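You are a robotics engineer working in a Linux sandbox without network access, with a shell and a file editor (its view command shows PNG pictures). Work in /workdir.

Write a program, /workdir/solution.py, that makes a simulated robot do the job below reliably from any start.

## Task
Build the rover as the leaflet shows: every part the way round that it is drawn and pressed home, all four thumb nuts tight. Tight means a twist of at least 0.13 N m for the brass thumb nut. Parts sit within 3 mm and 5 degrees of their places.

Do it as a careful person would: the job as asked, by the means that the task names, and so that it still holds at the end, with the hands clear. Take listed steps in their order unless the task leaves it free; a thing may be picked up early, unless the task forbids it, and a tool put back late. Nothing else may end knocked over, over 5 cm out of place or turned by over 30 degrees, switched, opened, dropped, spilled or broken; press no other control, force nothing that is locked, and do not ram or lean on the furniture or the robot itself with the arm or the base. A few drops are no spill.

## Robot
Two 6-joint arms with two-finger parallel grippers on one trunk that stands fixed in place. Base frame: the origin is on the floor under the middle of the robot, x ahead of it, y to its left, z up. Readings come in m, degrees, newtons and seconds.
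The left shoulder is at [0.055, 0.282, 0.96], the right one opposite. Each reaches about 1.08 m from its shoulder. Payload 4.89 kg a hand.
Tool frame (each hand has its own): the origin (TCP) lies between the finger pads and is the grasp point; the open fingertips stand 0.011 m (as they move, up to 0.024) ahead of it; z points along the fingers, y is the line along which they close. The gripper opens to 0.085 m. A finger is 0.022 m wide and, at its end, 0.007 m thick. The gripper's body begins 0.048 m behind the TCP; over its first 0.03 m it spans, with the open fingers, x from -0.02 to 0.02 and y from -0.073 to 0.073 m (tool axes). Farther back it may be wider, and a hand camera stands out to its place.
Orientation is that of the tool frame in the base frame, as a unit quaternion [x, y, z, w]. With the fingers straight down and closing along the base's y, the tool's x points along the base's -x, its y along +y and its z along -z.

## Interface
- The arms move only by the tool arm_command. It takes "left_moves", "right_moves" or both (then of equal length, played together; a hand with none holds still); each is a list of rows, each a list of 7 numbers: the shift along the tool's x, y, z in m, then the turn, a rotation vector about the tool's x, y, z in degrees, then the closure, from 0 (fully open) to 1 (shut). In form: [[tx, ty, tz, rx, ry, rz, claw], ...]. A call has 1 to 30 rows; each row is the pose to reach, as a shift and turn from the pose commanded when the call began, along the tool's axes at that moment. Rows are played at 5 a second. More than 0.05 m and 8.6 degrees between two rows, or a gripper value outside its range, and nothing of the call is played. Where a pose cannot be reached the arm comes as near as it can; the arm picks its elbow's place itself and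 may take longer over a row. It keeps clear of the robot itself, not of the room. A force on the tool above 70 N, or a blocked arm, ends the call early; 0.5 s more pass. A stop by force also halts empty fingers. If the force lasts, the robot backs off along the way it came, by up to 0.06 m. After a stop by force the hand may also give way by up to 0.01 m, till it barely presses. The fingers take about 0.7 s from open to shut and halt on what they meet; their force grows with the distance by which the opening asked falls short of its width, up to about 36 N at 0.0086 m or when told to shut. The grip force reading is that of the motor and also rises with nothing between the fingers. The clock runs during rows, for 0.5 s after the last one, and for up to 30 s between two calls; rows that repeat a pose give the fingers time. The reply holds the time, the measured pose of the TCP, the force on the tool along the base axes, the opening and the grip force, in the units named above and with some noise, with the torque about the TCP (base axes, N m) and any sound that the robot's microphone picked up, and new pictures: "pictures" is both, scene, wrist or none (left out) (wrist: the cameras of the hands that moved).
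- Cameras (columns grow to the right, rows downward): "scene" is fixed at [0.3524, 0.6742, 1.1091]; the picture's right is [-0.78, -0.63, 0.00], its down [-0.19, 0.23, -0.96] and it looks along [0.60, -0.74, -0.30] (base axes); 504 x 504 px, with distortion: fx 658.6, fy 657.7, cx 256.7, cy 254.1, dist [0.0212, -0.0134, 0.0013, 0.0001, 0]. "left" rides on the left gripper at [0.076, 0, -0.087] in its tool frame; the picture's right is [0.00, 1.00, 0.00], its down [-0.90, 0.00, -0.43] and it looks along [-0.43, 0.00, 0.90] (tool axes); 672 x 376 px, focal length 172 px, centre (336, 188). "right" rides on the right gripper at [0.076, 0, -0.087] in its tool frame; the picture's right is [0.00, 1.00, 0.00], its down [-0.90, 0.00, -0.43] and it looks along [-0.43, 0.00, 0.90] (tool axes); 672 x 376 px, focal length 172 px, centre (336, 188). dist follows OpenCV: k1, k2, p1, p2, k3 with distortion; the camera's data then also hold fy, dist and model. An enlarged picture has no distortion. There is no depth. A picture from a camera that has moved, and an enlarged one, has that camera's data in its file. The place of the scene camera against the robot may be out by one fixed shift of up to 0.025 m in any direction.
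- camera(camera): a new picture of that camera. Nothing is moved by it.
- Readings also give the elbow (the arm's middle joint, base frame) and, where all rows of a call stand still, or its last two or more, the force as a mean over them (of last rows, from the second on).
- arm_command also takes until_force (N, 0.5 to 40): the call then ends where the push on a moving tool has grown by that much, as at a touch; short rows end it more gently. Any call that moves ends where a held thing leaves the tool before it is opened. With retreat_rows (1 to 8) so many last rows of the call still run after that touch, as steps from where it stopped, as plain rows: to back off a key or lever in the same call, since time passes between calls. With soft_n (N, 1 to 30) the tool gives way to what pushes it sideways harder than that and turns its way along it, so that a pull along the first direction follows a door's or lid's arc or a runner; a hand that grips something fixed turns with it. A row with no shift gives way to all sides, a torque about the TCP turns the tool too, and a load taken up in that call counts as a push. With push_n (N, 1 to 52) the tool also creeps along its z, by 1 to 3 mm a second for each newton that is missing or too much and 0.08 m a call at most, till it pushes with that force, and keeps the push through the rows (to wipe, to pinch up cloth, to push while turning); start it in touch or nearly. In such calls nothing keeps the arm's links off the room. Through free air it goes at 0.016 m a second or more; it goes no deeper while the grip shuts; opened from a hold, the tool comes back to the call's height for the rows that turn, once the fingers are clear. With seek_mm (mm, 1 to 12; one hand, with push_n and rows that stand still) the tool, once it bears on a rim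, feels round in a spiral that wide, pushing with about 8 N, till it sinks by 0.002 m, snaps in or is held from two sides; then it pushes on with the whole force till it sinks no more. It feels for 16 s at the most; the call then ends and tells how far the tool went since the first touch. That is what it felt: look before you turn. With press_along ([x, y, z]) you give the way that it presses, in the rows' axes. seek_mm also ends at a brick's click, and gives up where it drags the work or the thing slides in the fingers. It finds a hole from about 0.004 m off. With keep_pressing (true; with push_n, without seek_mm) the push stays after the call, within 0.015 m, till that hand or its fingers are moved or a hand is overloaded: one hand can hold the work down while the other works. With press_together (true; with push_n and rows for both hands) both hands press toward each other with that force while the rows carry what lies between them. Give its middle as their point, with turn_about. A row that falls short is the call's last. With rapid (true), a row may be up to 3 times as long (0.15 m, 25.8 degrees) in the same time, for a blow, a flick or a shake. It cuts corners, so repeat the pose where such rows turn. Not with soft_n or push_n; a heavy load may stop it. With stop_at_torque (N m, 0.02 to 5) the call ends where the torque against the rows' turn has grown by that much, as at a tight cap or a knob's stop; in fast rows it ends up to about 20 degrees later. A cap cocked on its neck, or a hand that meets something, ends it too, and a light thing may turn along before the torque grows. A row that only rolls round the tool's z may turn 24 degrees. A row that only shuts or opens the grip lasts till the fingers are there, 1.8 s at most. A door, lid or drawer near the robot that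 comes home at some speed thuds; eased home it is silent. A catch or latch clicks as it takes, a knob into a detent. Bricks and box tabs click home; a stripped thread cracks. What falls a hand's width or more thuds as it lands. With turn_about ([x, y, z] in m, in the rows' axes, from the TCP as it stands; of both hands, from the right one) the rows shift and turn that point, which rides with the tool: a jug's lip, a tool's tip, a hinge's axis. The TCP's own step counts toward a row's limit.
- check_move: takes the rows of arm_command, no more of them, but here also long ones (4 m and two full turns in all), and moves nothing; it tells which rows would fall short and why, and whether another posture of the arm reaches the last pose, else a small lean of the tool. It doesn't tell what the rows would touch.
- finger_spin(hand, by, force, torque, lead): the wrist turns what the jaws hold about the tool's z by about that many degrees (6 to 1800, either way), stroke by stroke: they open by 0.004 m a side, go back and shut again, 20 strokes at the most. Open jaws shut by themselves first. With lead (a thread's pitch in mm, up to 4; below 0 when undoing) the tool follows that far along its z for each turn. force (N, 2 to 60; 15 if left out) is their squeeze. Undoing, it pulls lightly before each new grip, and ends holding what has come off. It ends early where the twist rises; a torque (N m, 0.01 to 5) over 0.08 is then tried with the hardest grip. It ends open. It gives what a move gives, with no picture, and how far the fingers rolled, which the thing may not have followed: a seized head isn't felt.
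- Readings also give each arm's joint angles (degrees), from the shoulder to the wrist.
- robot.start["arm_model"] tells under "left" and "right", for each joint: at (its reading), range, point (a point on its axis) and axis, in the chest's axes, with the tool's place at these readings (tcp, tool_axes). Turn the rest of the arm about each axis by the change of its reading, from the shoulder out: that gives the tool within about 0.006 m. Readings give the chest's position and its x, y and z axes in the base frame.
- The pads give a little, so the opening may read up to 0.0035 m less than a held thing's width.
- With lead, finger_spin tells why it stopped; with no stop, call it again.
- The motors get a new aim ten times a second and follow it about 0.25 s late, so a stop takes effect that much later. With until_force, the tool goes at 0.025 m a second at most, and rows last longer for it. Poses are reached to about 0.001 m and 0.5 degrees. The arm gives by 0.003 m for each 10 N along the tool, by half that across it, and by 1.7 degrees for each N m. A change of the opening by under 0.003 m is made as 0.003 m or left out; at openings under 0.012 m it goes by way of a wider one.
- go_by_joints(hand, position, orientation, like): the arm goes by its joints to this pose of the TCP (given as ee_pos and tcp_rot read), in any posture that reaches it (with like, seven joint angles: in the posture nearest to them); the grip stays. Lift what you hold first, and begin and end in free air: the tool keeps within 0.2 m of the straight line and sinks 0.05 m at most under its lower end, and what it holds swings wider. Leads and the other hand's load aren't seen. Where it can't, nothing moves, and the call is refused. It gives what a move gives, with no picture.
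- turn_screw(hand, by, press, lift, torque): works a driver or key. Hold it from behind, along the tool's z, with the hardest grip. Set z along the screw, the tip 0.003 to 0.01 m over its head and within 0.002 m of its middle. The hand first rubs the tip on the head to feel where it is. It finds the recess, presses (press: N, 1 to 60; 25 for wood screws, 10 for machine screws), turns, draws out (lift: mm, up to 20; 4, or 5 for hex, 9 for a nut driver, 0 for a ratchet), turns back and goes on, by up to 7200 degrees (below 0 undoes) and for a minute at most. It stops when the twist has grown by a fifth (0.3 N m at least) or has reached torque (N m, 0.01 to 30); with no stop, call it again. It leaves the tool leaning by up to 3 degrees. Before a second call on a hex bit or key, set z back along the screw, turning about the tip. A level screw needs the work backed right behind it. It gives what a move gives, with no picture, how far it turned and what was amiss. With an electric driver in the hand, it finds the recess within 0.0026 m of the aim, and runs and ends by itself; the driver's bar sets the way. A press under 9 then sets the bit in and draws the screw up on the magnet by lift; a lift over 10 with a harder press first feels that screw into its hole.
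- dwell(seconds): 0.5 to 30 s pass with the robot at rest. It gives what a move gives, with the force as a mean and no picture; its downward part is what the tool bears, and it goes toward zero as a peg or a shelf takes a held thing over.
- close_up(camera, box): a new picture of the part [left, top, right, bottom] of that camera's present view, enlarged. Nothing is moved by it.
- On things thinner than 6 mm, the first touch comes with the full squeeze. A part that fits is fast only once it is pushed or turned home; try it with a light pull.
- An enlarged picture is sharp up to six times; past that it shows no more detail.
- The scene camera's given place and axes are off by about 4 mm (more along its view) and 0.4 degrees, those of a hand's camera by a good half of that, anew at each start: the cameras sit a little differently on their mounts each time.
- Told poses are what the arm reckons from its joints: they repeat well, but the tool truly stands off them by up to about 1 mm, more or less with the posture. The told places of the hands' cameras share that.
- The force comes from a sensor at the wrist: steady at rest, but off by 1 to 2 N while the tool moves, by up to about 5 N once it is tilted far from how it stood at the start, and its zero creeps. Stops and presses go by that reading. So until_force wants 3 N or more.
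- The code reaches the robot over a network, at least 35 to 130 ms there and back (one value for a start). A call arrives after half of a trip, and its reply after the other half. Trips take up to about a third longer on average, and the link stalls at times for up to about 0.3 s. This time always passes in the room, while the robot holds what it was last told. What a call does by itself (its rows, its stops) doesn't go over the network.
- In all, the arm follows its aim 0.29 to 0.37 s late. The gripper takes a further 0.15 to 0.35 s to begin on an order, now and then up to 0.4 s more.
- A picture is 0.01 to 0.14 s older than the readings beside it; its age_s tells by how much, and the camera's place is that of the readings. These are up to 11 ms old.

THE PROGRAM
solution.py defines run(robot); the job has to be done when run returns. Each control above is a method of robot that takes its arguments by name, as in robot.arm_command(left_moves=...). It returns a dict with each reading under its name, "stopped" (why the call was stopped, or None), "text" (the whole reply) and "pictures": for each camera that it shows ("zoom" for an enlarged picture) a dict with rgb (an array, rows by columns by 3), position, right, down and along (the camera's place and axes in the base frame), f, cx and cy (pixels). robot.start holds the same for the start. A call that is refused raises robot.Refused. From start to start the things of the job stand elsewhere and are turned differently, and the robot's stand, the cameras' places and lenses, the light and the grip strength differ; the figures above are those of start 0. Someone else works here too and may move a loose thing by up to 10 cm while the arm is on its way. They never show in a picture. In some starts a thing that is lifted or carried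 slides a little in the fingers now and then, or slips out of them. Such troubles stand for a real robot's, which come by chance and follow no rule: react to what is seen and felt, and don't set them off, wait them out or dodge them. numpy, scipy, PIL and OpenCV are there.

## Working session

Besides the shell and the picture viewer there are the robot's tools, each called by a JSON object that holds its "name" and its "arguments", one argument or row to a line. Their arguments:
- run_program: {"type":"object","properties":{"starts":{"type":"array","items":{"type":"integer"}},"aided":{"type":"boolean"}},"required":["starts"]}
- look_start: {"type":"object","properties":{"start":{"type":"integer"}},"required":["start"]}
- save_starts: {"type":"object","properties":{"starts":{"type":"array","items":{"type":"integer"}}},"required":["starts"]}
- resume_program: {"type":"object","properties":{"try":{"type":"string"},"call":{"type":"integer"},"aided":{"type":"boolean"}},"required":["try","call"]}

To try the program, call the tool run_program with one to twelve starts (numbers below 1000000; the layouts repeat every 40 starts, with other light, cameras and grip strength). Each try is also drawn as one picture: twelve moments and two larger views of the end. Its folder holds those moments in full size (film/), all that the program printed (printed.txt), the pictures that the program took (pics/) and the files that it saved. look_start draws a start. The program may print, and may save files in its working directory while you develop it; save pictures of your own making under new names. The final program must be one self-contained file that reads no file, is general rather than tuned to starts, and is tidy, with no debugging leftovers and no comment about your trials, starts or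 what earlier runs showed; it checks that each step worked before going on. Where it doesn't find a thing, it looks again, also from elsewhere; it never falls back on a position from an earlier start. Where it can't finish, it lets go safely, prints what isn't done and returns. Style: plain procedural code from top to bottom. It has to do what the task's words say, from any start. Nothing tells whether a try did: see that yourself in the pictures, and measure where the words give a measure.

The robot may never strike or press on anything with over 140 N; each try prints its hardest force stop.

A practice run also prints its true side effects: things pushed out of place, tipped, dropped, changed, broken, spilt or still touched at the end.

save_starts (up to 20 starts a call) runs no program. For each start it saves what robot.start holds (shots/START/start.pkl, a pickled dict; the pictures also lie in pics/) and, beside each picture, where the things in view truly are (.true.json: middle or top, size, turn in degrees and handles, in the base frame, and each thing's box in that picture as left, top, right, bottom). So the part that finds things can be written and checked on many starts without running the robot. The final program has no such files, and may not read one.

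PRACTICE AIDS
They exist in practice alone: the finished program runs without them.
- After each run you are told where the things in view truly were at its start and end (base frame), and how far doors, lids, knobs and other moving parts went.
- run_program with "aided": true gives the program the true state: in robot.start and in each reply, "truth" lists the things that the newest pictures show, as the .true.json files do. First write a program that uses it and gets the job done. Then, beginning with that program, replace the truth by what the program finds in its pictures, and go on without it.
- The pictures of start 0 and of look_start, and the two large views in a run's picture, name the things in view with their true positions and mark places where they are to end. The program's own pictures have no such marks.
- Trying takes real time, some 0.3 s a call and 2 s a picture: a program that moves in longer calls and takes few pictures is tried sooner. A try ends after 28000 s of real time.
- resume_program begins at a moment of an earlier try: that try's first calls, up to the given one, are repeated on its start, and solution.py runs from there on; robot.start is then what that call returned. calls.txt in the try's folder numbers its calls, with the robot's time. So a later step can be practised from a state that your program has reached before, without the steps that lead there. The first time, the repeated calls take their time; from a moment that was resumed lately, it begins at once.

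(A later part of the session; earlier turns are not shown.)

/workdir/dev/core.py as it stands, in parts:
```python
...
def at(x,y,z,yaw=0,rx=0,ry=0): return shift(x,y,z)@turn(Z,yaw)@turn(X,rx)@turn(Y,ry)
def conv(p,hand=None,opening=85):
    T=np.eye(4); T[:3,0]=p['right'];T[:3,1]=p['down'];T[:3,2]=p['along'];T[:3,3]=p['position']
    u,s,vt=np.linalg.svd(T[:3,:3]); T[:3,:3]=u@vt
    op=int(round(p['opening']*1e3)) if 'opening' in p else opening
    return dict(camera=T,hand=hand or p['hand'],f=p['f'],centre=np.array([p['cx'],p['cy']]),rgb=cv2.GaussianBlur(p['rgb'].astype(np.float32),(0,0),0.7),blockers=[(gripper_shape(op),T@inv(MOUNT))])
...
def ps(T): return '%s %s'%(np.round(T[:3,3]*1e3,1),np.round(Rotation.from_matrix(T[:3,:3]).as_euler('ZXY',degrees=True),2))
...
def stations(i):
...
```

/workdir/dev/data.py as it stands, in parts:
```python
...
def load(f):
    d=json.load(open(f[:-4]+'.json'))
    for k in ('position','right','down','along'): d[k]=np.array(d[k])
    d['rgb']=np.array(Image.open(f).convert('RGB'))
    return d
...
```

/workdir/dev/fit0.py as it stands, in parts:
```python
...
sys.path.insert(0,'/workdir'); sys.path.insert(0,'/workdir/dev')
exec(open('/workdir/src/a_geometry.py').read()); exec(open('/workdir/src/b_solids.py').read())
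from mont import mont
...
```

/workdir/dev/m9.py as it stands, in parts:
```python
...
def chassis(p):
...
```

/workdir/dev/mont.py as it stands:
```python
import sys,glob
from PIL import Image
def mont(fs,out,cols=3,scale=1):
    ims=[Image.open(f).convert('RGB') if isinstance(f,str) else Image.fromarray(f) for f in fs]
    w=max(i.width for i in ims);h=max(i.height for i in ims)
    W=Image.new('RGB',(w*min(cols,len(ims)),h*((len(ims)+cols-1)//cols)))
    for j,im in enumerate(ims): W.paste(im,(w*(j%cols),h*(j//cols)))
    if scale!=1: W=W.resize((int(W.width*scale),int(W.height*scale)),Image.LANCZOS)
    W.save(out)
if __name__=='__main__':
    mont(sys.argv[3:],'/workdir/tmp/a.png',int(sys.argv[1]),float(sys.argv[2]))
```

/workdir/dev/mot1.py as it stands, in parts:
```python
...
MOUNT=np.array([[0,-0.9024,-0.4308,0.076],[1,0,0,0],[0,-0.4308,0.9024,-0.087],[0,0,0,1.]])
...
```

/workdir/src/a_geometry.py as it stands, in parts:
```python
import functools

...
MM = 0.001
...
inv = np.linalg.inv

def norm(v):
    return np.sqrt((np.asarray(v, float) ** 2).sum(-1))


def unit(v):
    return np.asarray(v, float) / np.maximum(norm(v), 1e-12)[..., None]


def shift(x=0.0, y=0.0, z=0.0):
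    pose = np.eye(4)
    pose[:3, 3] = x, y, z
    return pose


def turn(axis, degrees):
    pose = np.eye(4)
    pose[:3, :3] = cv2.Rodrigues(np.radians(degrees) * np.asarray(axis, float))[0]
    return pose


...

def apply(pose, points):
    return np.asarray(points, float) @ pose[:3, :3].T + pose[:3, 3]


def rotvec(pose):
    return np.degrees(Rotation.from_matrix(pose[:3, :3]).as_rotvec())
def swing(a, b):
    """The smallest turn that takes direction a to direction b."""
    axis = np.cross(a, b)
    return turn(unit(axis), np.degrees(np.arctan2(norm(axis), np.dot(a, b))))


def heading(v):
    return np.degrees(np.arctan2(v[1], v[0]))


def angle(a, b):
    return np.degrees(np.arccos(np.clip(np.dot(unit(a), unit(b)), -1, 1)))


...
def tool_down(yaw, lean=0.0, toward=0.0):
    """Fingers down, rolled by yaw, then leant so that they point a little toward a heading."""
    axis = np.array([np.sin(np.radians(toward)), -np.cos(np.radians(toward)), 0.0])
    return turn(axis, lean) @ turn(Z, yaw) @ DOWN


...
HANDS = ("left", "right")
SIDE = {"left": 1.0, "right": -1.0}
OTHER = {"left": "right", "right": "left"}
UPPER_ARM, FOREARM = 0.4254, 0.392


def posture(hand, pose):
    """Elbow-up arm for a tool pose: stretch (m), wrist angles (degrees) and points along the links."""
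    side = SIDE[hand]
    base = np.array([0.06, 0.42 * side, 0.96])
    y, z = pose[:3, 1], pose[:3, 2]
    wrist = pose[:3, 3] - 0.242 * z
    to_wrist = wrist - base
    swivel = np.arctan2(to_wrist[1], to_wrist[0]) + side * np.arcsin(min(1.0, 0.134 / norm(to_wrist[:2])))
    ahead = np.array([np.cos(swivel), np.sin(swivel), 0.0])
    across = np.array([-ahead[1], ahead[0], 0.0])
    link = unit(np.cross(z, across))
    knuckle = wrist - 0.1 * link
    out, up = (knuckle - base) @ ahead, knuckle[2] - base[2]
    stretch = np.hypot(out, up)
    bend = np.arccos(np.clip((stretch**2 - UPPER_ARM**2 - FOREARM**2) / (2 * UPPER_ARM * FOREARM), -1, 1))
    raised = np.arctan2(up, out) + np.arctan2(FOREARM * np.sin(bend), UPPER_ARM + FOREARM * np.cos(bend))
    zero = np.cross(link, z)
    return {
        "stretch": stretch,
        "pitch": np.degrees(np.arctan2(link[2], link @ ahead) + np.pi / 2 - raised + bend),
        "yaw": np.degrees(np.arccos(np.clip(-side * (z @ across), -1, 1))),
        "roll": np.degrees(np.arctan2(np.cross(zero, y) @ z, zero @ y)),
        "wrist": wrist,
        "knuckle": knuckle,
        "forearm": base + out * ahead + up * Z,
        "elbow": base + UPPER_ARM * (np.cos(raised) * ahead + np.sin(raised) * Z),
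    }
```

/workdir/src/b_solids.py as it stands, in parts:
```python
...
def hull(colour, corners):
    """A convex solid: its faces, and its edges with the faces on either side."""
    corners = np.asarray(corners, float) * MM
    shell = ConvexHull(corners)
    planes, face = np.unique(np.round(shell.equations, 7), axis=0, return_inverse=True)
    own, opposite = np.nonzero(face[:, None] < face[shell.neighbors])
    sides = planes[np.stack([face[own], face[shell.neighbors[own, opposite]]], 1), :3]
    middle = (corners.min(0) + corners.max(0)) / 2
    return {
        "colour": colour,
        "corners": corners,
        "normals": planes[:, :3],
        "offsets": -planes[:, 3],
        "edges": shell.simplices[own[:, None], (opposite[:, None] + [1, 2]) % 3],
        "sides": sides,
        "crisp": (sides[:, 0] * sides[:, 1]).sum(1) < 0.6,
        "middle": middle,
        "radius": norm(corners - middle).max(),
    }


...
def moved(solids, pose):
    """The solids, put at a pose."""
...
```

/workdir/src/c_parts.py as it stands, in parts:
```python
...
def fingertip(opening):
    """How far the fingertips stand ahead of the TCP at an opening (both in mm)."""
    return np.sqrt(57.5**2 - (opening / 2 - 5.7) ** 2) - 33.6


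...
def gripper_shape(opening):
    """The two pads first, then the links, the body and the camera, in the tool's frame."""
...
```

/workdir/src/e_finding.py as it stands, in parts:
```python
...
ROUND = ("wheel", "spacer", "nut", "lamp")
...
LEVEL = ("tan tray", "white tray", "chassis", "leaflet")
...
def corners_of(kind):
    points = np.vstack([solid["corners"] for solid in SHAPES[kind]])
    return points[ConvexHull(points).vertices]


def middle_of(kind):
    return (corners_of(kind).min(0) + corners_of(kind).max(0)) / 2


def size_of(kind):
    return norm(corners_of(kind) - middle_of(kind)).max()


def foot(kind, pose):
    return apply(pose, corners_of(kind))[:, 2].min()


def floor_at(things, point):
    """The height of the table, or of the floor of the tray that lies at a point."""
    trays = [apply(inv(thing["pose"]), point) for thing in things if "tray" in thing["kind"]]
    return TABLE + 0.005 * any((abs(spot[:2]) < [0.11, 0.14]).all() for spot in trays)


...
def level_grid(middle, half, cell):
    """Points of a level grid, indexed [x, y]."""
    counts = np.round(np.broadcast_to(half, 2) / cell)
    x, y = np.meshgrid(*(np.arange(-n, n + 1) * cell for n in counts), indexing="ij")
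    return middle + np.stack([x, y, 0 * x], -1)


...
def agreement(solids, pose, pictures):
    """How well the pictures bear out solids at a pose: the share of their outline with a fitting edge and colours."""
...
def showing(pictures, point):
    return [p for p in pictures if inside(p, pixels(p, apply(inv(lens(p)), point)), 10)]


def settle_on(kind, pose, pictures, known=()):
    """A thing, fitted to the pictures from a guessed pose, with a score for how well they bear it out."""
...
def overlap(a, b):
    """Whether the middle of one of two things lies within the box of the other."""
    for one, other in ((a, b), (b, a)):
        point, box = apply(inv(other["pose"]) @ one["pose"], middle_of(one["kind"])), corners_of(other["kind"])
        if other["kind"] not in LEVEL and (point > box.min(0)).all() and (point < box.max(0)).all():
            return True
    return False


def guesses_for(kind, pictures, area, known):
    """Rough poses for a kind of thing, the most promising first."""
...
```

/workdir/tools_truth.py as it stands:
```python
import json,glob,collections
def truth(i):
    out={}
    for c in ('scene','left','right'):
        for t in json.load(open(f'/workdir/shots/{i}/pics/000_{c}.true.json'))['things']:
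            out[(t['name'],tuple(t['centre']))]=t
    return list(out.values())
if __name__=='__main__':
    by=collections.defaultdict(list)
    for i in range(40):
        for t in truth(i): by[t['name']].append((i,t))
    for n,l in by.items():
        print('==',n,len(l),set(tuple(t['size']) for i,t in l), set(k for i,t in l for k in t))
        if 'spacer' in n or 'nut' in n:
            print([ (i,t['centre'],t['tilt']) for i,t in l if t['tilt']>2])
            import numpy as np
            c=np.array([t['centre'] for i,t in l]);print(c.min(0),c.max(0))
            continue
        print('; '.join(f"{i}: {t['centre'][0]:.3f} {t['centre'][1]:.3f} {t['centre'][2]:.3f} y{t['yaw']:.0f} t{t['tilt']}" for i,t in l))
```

```bash
cd /workdir/dev; cat > f2.py <<'E'
from core import *
s=pickle.load(open(f'/workdir/shots/34/start.pkl','rb'))
for h in HANDS:
    p=s['pictures'][h]; T=np.eye(4); T[:3,:3]=Rotation.from_quat(s[h+'_tcp_rot']).as_matrix(); T[:3,3]=s[h+'_ee_pos']; print(h,(inv(MOUNT)@inv(T)@conv(p,h)['camera'])[:3,3]*1e3)
for i,pt in ((1,(.782,.345)),(16,(.784,.184))):
    P=stations(i)[2:]; w=pickle.load(open(f'../tmp/w{i}.pkl','rb')); CORRECTION.update(w['corr']); W=[t for t in w['things'] if t['kind']!='spacer']
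    for T in guesses_for('spacer',P,(np.r_[pt,.755],.025),W)[:4]:
        t=settle_on('spacer',T,P,W); print(i,ps(T),'%.2f'%agreement(SHAPES['spacer'],T,showing(P,T[:3,3])),ps(t['pose']),'%.2f'%t['score'],[o['kind'] for o in W if overlap(t,o)])
E
python f2.py
```

```text
left [ 0.3  -0.13  0.49]
right [0.   1.22 0.69]
1 [781.7 345.2 759. ] [ 1.28 -0.   -0.  ] 0.40 [781.5 345.4 760.2] [-0.73 -0.03  0.86] 0.44 ['white tray']
1 [781.7 345.2 759. ] [ 2.15 -0.    0.  ] 0.40 [781.6 345.5 760.2] [1.18 0.2  0.71] 0.44 ['white tray']
1 [774.2 333.7 759. ] [ 3.02 -0.    0.  ] 0.07 [774.2 334.1 755.2] [ 2.75  1.2  -4.24] 0.04 []
16 [780.2 184.8 759. ] [0.01 0.   0.  ] 0.38 [780.2 185.1 761.3] [-3.44 -0.13  0.75] 0.51 ['white tray']
16 [780.3 184.7 759. ] [-6.76 -0.    0.  ] 0.38 [780.2 185.2 761.4] [-12.7    0.     0.76] 0.51 ['white tray']
16 [771.4 173.2 759. ] [ 9.44 -0.    0.  ] 0.12 [770.7 174.7 759.3] [10.94  5.14  0.5 ] 0.13 []
16 [771.1 183.7 759. ] [-5.8 -0.  -0. ] 0.11 [770.9 182.1 758.9] [-0.34 -1.35  2.07] 0.16 []
```

```bash
cd /workdir; python - <<'E'
s=open('src/e_finding.py').read()
s=s.replace('if other["kind"] not in LEVEL and (point','if a["kind"] not in LEVEL and b["kind"] not in LEVEL and (point')
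open('src/e_finding.py','w').write(s)

s=open('src/a_geometry.py').read()
a=s.index('def posture')
s=s[:a]+'''def posture(hand, poses):
    """The elbow-up arm for tool poses: stretch (m), wrist angles (degrees) and the middles of the wrist's joints."""
    side = SIDE[hand]
    base = np.array([0.06, 0.42 * side, 0.96])
    y, z = poses[..., :3, 1], poses[..., :3, 2]
    wrist = poses[..., :3, 3] - 0.242 * z
    to_wrist = wrist - base
    swivel = np.arctan2(to_wrist[..., 1], to_wrist[..., 0]) + side * np.arcsin(np.minimum(1, 0.134 / norm(to_wrist[..., :2])))
    ahead = np.stack([np.cos(swivel), np.sin(swivel), 0 * swivel], -1)
    across = np.cross(Z, ahead)
    link = unit(np.cross(z, across))
    knuckle = wrist - 0.1 * link
    forearm = knuckle + side * 0.127 * across
    zero = np.cross(link, z)
    return {
        "stretch": np.hypot(dot(knuckle - base, ahead), knuckle[..., 2] - base[2]),
        "yaw": np.degrees(np.arcsin(np.clip(dot(z, across), -1, 1))),
        "roll": np.degrees(np.arctan2(dot(np.cross(zero, y), z), dot(zero, y))),
        "joints": np.stack([wrist, knuckle, forearm], -2),
    }
'''
s=s.replace('UPPER_ARM, FOREARM = 0.4254, 0.392\n','')
s=s.replace('''def norm(v):
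    return np.sqrt((np.asarray(v, float) ** 2).sum(-1))
''','''def dot(a, b):
    return (np.asarray(a, float) * b).sum(-1)


def norm(v):
    return np.sqrt(dot(v, v))
''')
s=s.replace('''def apply(pose, points):
    return np.asarray(points, float) @ pose[:3, :3].T + pose[:3, 3]
''','''def apply(pose, points):
    """Points carried by a pose, or by each of several poses."""
    spun = np.asarray(points, float) @ pose[..., :3, :3].swapaxes(-1, -2)
    return spun + (pose[..., None, :3, 3] if np.ndim(points) > 1 else pose[..., :3, 3])
''')
s=s.replace('''    axis = np.cross(a, b)
    return turn(unit(axis), np.degrees(np.arctan2(norm(axis), np.dot(a, b))))
''','''    axis = np.cross(a, b)
    return turn(unit(axis) if norm(axis) > 1e-9 else X, angle(a, b))
''')
s=s.replace('''    return np.degrees(np.arccos(np.clip(np.dot(unit(a), unit(b)), -1, 1)))
''','''    return np.degrees(np.arctan2(norm(np.cross(a, b)), dot(a, b)))
''')
open('src/a_geometry.py','w').write(s)

s=open('src/b_solids.py').read()
s=s.replace('''        "normals": planes[:, :3],
''','''        "triangles": shell.simplices,
        "normals": planes[:, :3],
''')
s+='''

def skin(solids, spacing):
    """Points all over the solids' surfaces."""
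    points = [solid["corners"] for solid in solids]
    for a, b, c in np.vstack([solid["corners"][solid["triangles"]] for solid in solids]):
        count = int(1.5 * norm([a - b, b - c, c - a]).max() / spacing) + 1
        u, v = np.array(np.tril_indices(count + 1))[..., None] / count
        points.append(a + u * (b - a) + v * (c - b))
    points = np.vstack(points)
    return points[np.unique(np.round(points / spacing) @ [1e6, 1e3, 1], return_index=True)[1]]
'''
open('src/b_solids.py','w').write(s)
E
cat > src/f_planning.py <<'E'


# ---------------------------------------------------------------- room to move

GROUND_CORNER, GROUND_CELLS = np.array([0.35, -0.65]), np.array([950, 1300])
MARGINS = np.array([0, 1.5, 3, 5, 8, 12], np.float32)


def cells(points):
    index = np.clip(np.rint((points[..., :2] - GROUND_CORNER) / MM).astype(int), 0, GROUND_CELLS - 1)
    return index[..., 0], index[..., 1]


def ground_of(things):
    """Height maps of the table with these things on it, widened by each margin and by the size of the arm's joints."""
    heights = np.full(GROUND_CELLS, TABLE, np.float32)
    for thing in things:
        for solid in moved(SHAPES[thing["kind"]], thing["pose"]):
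            (x0, x1), (y0, y1) = cells(np.array([solid["corners"].min(0), solid["corners"].max(0)]))
            spots = np.mgrid[x0 : x1 + 1, y0 : y1 + 1].transpose(1, 2, 0) * MM + GROUND_CORNER
            upward = solid["normals"][:, 2] + 1e-9
            levels = (solid["offsets"] - spots @ solid["normals"][:, :2].T) / upward
            top, bottom = levels[..., upward > 0].min(-1), levels[..., upward < 0].max(-1)
            window = heights[x0 : x1 + 1, y0 : y1 + 1]
            np.maximum(window, np.where(top >= bottom, top, 0), out=window)
    discs = [(np.hypot(*np.mgrid[-int(r) : int(r) + 1, -int(r) : int(r) + 1]) <= r).astype(np.uint8) for r in MARGINS]
    return np.stack([cv2.dilate(heights, disc) for disc in discs + [np.ones((101, 101), np.uint8)]], -1)


def clearance(ground, poses, points, upward=1.0):
    """For each pose, the least room (mm, up to the last margin) round these points; room under them counts upward times."""
    rooms = np.full(len(poses), MARGINS[-1])
    for first in range(0, len(poses), 500):
        spots = apply(poses[first : first + 500], points)
        x, y = cells(spots)
        near = np.nonzero(spots[..., 2] - ground[x, y, -2] < MARGINS[-1] * MM)
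        over = (spots[near][:, 2:] - ground[x[near], y[near], :-1]) / MM
        np.minimum.at(rooms, first + near[0], np.minimum(upward * over, MARGINS).max(1))
    return rooms


@functools.cache
def gripper_points(width, gap):
    """Points on the fingertips and on the rest of the gripper, opened by a gap on either side of a width (mm)."""
    opening = min(round(width + 2 * gap), 85)
    solids = moved(gripper_shape(opening), shift(0, 0, (fingertip(width) - fingertip(opening)) * MM))
    tips = skin(solids[:4], 3 * MM)
    rest = np.vstack([skin(solids[2:-5], 7 * MM), skin(solids[-5:], 12 * MM)])
    return tips[tips[:, 2] > (fingertip(width) - 24) * MM], rest[rest[:, 2] < (fingertip(width) - 24) * MM]


def crowding(ground, tools, width, gap=2.5):
    """How cramped the gripper is at each pose; infinite where it would touch something."""
    tips, rest = gripper_points(width, gap)
    room = clearance(ground, tools, tips, 2.0)
    cost = np.where(room > 1.2, 3 / np.maximum(room, 1), np.inf)
    room = clearance(ground, tools[cost < np.inf], rest)
    cost[cost < np.inf] += np.where(room > 3.5, 8 / np.maximum(room, 1), np.inf)
    return cost


def strain(ground, hand, tools, limit=0.803):
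    """How awkward each pose is for an arm; infinite where it is out of reach or the wrist would touch something."""
    arm = posture(hand, tools)
    joints = arm["joints"]
    free = (joints[..., 2] - ground[(*cells(joints), -1)] > 0.065).all(-1) & (SIDE[hand] * joints[..., 1].T > -0.3).all(0).T
    able = free & (arm["stretch"] < limit) & (arm["stretch"] > 0.25) & (abs(arm["yaw"]) < 62) & (abs(arm["roll"]) < 168)
    cost = (np.maximum(arm["stretch"] - 0.74, 0) / 0.06) ** 2 + 0.5 * (arm["roll"] / 160) ** 2
    return np.where(able, cost, np.inf)


# ---------------------------------------------------------------- choosing grasps

# Per kind: the axis that the fingers close along, the width there and the middle of the hold (mm).
GRIPS = {
    "chassis": [(X, 32, (0, -12, 20)), (Y, 54, (0, -26, 20))],
    "bumper": [(Y, 15, (0, 0, 6)), (Z, 18, (0, 0, 3)), (Z, 18, (14, 0, 3)), (Z, 18, (-14, 0, 3))],
    "battery": [(X, 26, (0, 0, 8.5)), (Z, 17, (0, 0, 8.5)), (Y, 48, (0, 0, 8.5))],
    "red motor": [(X, 19, (0, 6, 11)), (X, 19, (0, 22, 11)), (Z, 22.5, (0, 8, 11)), (Y, 66, (0, 0, 11))],
    "wheel": [(X, 56, (0, 0, 0))],
    "spacer": [(X, 12.9, (0, 0, 0)), (X, 12.9, (0, 0, 8)), (X, 12.9, (0, 0, -8))],
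    "deck": [(X, 17.4, (0, -2, 9)), (Y, 45.4, (0, -6, 9))],
    "nut": [(X, 19.8, (0, 0, 6.7))],
    "board": [(X, 42.2, (0, -2, 4)), (Y, 59, (0, -0.5, 2))],
    "lamp": [(X, 17.8, (0, 0, 6))],
    "sensor": [(X, 44.8, (0, -3, 14)), (Y, 13.5, (0, 1.5, 14))],
}
GRIPS["blue motor"] = GRIPS["red motor"]
# Per kind: the axes that may point up while it is put down to be taken anew.
RESTS = {"bumper": [Y, X, -X], "spacer": [Z, Y], "nut": [Z, Y], "lamp": [Y], "wheel": [Y, -Z], "sensor": [-Y, Y]}
RESTS.update({kind: [Z, X, -X] for kind in ("battery", "red motor", "blue motor")})
REGRASP = 6.0


def twins(kind, pose):
    """The poses at which a part looks and fits the same as at this one, beginning with its x axis level."""
    if kind not in ROUND:
        return [pose, pose @ turn(Z, 180)] if kind == "bumper" else [pose]
    pose = pose @ turn(Z, heading(pose[2, :2]) + 90) if abs(pose[2, 2]) < 0.999 else pose
    ends = [pose, pose @ turn(X, 180)] if kind == "spacer" else [pose]
    return [end @ turn(Z, roll) for end in ends for roll in range(0, 360, 15)]


@functools.cache
def grasps_for(kind):
    """Ways to hold a part: tool poses in its frame, widths (mm) and how poor each hold is."""
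    surface = skin(SHAPES[kind], 1.5 * MM)
    poses, widths, costs = [], [], []
    for axis, width, middle in GRIPS[kind]:
        tip, base = fingertip(width), shift(*np.array(middle) * MM) @ swing(Y, axis)
        points = apply(inv(base), surface) / MM
        points = points[norm(points) < 70]
        beyond = abs(points[:, 1]) - width / 2
        faces = [(abs(beyond) < 0.8) & (side * points[:, 1] > 0) & (norm(points[:, ::2]) < 11) for side in (-1, 1)]
        for tilt, aside, depth in itertools.product(range(0, 360, 15), (-6, 0, 6), (1.5, 3, 4.5, 7, 10)):
            local = turn(Y, tilt) @ shift(aside * MM, 0, (depth - tip) * MM)
            x, _, z = abs(apply(inv(local), points * MM).T[0]) / MM, *apply(inv(local), points * MM).T[1:] / MM
            fingers = (x < 12) & ((beyond < 11) & (z < tip + 1.2) | (beyond < 17) & (z < tip - 5))
            links = (x < 19) & (beyond < 37) & (z < tip - 37)
            touched = (beyond > 0.8) & (fingers | links) | (x < 40) & (z < -44)
            cover = min(((x < 10.5) & (z < tip - 0.5))[face].mean() for face in faces)
            if cover > 0.35 and not touched.any():
                poses += [base @ local, base @ local @ turn(Z, 180)]
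                widths += [width] * 2
                costs += [3 * (1 - cover) ** 2 + abs(aside) / 15 + norm(np.array(middle) - middle_of(kind) / MM) / 40] * 2
    return np.array(poses), np.array(widths), np.array(costs)


def hold_costs(kind, poses, ground, leaning):
    """The cost of each grasp with each hand for a part at each pose; leaning is the tool's tilt that costs one."""
    grasps, widths, _ = grasps_for(kind)
    tools = np.array(poses)[:, None] @ grasps
    tilt = angle(tools[..., :3, 2], -Z)
    costs = np.full((2, *tilt.shape), np.inf)
    fair = (tilt < 61) & (abs(tools[..., 2, 1]) < 0.6)
    for index, hand in enumerate(HANDS):
        raised = strain(ground, hand, shift(0, 0, 0.04) @ tools[fair], 0.812) < np.inf
        costs[index][fair] = np.where(raised, strain(ground, hand, tools[fair]), np.inf)
    for width in set(widths):
        these = (costs.min(0) < np.inf) & (widths == width)
        costs[:, these] += crowding(ground, tools[these], width)
    return (costs + (tilt / leaning) ** 2 + 3 * abs(tools[..., 2, 1])).transpose(1, 0, 2)


def way_stations(kind, things, ground):
    """Poses at which a part can be put down on free and level places, to be taken anew."""
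    trays = [thing["pose"][:3, 3] for thing in things if "tray" in thing["kind"]]
    grid = level_grid(np.mean(trays, 0), (0.13, 0.38), 0.01).reshape(-1, 3)
    bumpy = cv2.Laplacian(ground[..., 0], cv2.CV_32F) != 0
    low, tall = (cv2.distanceTransform(np.uint8(~taken), cv2.DIST_L2, 3)[cells(grid)] * MM for taken in (bumpy, ground[..., 0] > 0.765))
    room = np.minimum(low - size_of(kind), 0.025) + 0.3 * np.minimum(tall, 0.12) - 0.1 * np.maximum(grid[:, 0] - 0.7, 0)
    room[(low < size_of(kind) + 0.005) | (ground[(*cells(grid), 0)] > TABLE + 0.006)] = -np.inf
    poses = []
    for side in (-0.2, 0.2, 0, -0.1, 0.1):
        spot = grid[np.argmax(room - 0.25 * abs(grid[:, 1] - side))]
        if room.max() > -np.inf:
            for up, yaw in itertools.product(RESTS.get(kind, [Z]), range(0, 360, 30)):
                rest = turn(Z, yaw) @ swing(up, Z)
                middle = apply(rest, middle_of(kind))
                poses.append(shift(*spot[:2] - middle[:2], floor_at(things, spot) - foot(kind, rest)) @ rest)
        room[norm(grid - spot) < 0.08] = -np.inf
    return poses


def next_move(thing, goals, things, dearness=0.0):
    """The first pick and place on the easiest way to take a thing to one of the goals, or None."""
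    kind = thing["kind"]
    others = [other for other in things if other is not thing]
    ground = ground_of(others)
    grasps, widths, poor = grasps_for(kind)
    starts = twins(kind, thing["pose"])
    taking = hold_costs(kind, starts, ground, 45) + poor
    leaving = hold_costs(kind, goals, ground, 30) + np.reshape(dearness, (-1, 1, 1))
    if kind == "nut":
        leaving[:, :, (norm(grasps[:, :2, 3]) > 0.1 * MM) | (grasps[:, 2, 2] > 0)] = np.inf
    targets = list(goals)
    if (taking.min(0) + leaving.min(0)).min() > 2 * REGRASP and kind != "chassis":
        stations = way_stations(kind, others, ground)
        holding = hold_costs(kind, stations, ground, 45) if stations else leaving[:0]
        direct = leaving
        for _ in range(3):
            onward = (holding + poor + leaving.min(0)).min((1, 2))
            leaving = np.vstack([direct, holding + onward[:, None, None] + REGRASP])
        targets += stations
    total = taking.min(0) + leaving.min(0)
    hand, grasp = np.unravel_index(total.argmin(), total.shape)
    if total[hand, grasp] == np.inf:
        return None
    target = leaving[:, hand, grasp].argmin()
    return {
        "hand": HANDS[hand],
        "from": starts[taking[:, hand, grasp].argmin()],
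        "to": targets[target],
        "goal": target if target < len(goals) else None,
        "grasp": grasps[grasp],
        "width": widths[grasp],
        "cost": total[hand, grasp],
    }


# ---------------------------------------------------------------- the rover, as the leaflet has it


def seat(x, y, z, spin=np.eye(4)):
    return shift(x * MM, y * MM, z * MM) @ spin


# Per step: the kind of part, its seats in the chassis' frame, and how deep (mm) it goes into them.
STEPS = [
    ("bumper", [seat(0, 76, 24)], 6),
    ("battery", [seat(0, -26, 17)], 6),
    ("red motor", [seat(41, -26, 17)], 6),
    ("blue motor", [seat(-41, -26, 17)], 6),
    ("wheel", [seat(side * 66, -6, 28, turn(Y, side * 90)) for side in (-1, 1)], 11),
    ("spacer", [seat(x, y, 31) for x, y in POSTS], 36),
    ("deck", [seat(0, -8, 45)], 8),
    ("nut", [seat(x, y, 48) for x, y in POSTS], 5),
    ("board", [seat(0, -14, 59)], 10),
    ("sensor", [seat(0, 62, 56)], 7),
    ("lamp", [seat(0, -72, 55)], 6),
]


def building_sites(chassis, things):
    """Poses for the chassis that leave room for the wheels and put it in easy reach, with their costs."""
    ground = ground_of([thing for thing in things if thing is not chassis])
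    middle = np.mean([thing["pose"][:3, 3] for thing in things if "tray" in thing["kind"]], 0)
    poses = [shift(*spot) @ turn(Z, yaw) for spot in level_grid(middle, (0.12, 0.08), 0.01).reshape(-1, 3) for yaw in range(-180, 1, 15)]
    poses = np.array([chassis["pose"]] + poses)
    footprint = np.vstack([level_grid([0, 0, 0.008], (0.054, 0.088), 0.006), ]).reshape(-1, 3)
    footprint = np.vstack([footprint, level_grid([0, -0.006, 0.004], (0.096, 0.03), 0.006).reshape(-1, 3)])
    room = clearance(ground, poses, footprint, 20.0)
    costs = np.where(room > 1, 12 / np.maximum(room, 1), np.inf)
    costs += np.maximum(middle[0] - 0.15 - apply(poses, footprint)[..., 0].min(1), 0) / 0.01
    costs += np.maximum(poses[:, 0, 3] - middle[0] + 0.02, 0) / 0.05
    for x, y in POSTS:
        tools = tool_down(0) + np.zeros((len(poses), 1, 1))
        tools[:, :3, 3] = apply(poses, np.array([x, y, 100]) * MM)
        left, right = (np.minimum(strain(ground, hand, tools), 3) for hand in HANDS)
        costs += 0.15 * left + 0.35 * right + 2 * (np.minimum(left, right) > 1)
    costs += np.maximum(-poses[:, 0, 1], 0) * 10
    costs[1:] += 1
    best = np.argsort(costs)[:60]
    return list(poses[best]), costs[best]
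E
sed -i 's/^import functools/import functools\nimport itertools/' src/a_geometry.py
cd dev; cat > p1.py <<'E'
from core import *
import core
BASE=list(SHAPES['chassis'])
def sim(i,say=True):
    SHAPES['chassis']=list(BASE); corners_of.cache_clear()
    W=pickle.load(open(f'../tmp/w{i}.pkl','rb'))['things']; ch=[t for t in W if t['kind']=='chassis'][0]; t0=time.time()
    for t in W:
        if t['kind'] not in LEVEL and t['kind']!='deck':
            f=floor_at(W,t['pose'][:3,3]); d=f-foot(t['kind'],t['pose'])
            if abs(d)<.004 or d>0: t['pose']=shift(0,0,d)@t['pose']
    G,c=building_sites(ch,W); m=next_move(ch,G,W,c); s='%d: site %.1f '%(i,c[0])
    if m is None: s+='CHASSIS STUCK'
    else:
        s+='%s%.1f %s y%.0f'%(m['hand'][0],m['cost'],np.round(m['to'][:2,3]*1e3),heading(m['to'][:,1])); ch['pose']=m['to']
    for kind,seats,_ in STEPS:
        seats=list(seats); s+=' |'+kind[:3]
        for t in [t for t in W if t['kind']==kind]:
            for k in range(5):
                goals=[(j,p) for j,st in enumerate(seats) for p in twins(kind,ch['pose']@st)]
                m=next_move(t,[p for j,p in goals],W)
                if m is None: s+=' NONE'; j=0; break
                tl=lambda P:angle((P@m['grasp'])[:3,2],-Z)
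                s+=' %s%.0f'%(m['hand'][0].upper(),m['cost'])+('(%.0f/%.0f)'%(tl(m['from']),tl(m['to'])) if max(tl(m['from']),tl(m['to']))>12 else '')+('' if m['goal'] is not None else '>')
                t['pose']=m['to']
                if m['goal'] is not None: j=goals[m['goal']][0]; break
            else: s+=' LOOP'; j=0
            W[:]=[x for x in W if x is not t]; SHAPES['chassis']+=moved(SHAPES[kind],seats.pop(j)); corners_of.cache_clear()
    print(s,'%.0fs'%(time.time()-t0),flush=True)
if __name__=='__main__':
    t0=time.time(); print({k:len(grasps_for(k)[0]) for k in GRIPS},time.time()-t0,[len(p) for p in gripper_points(20,2.5)])
    for i in sys.argv[1:]: sim(int(i))
E
python p1.py 34 8
```

```text
{'chassis': 4, 'bumper': 2848, 'battery': 2134, 'red motor': 2880, 'wheel': 720, 'spacer': 2140, 'deck': 50, 'nut': 720, 'board': 1258, 'lamp': 716, 'sensor': 830, 'blue motor': 2880} 8.316171169281006 [544, 1167]
34: site 2.0 l5.6 [609.  27.] y90 |bum R18(30/60)> L6(60/30) |bat L5 |red L4(15/15) |blu L4 |whe R3 R3 |spa L2 L2 L2 L3 |dec L3 |nut R2 R3 R3 R3 |boa R4(30/0) |sen L16(15/15)> R6(60/30) |lam R8(52/45) 204s
8: site 3.0 r6.6 [735. -70.] y-75 |bum R18(29/60)> L7(60/30) |bat L4 |red R4 |blu L3 |whe R3 R3 |spa L2 L3 L2 R3 |dec L3 |nut R3 R3 R3 R3 |boa R5(38/15) |sen R15> R6(60/30) |lam R8(50/45) 128s
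```

```bash
cd /workdir; ls; ls src dev; wc -l src/*; ps aux | grep python | head
```

```text
dev
pics
runs
shots
solution.py
src
start0
tmp
tools_truth.py
dev:
c1.py
core.py
data.py
det.py
e1.py
exp0.py
f1.py
f2.py
fit0.py
kin0.py
lib0.py
m1.py
m2.py
m3.py
m4.py
m5.py
m6.py
m7.py
m8.py
m9.py
mont.py
mot1.py
p1.py
pf2.py
t1.py
t2.py
t3.py
t4.py
t5.py
v1.py
v2.py
v3.py

src:
a_geometry.py
b_solids.py
c_parts.py
d_vision.py
e_finding.py
f_planning.py
  111 src/a_geometry.py
  101 src/b_solids.py
  158 src/c_parts.py
  191 src/d_vision.py
  259 src/e_finding.py
  244 src/f_planning.py
 1064 total
agent     3707  0.0  0.0   4320  2660 ?        S    23:04   0:00 grep python
```

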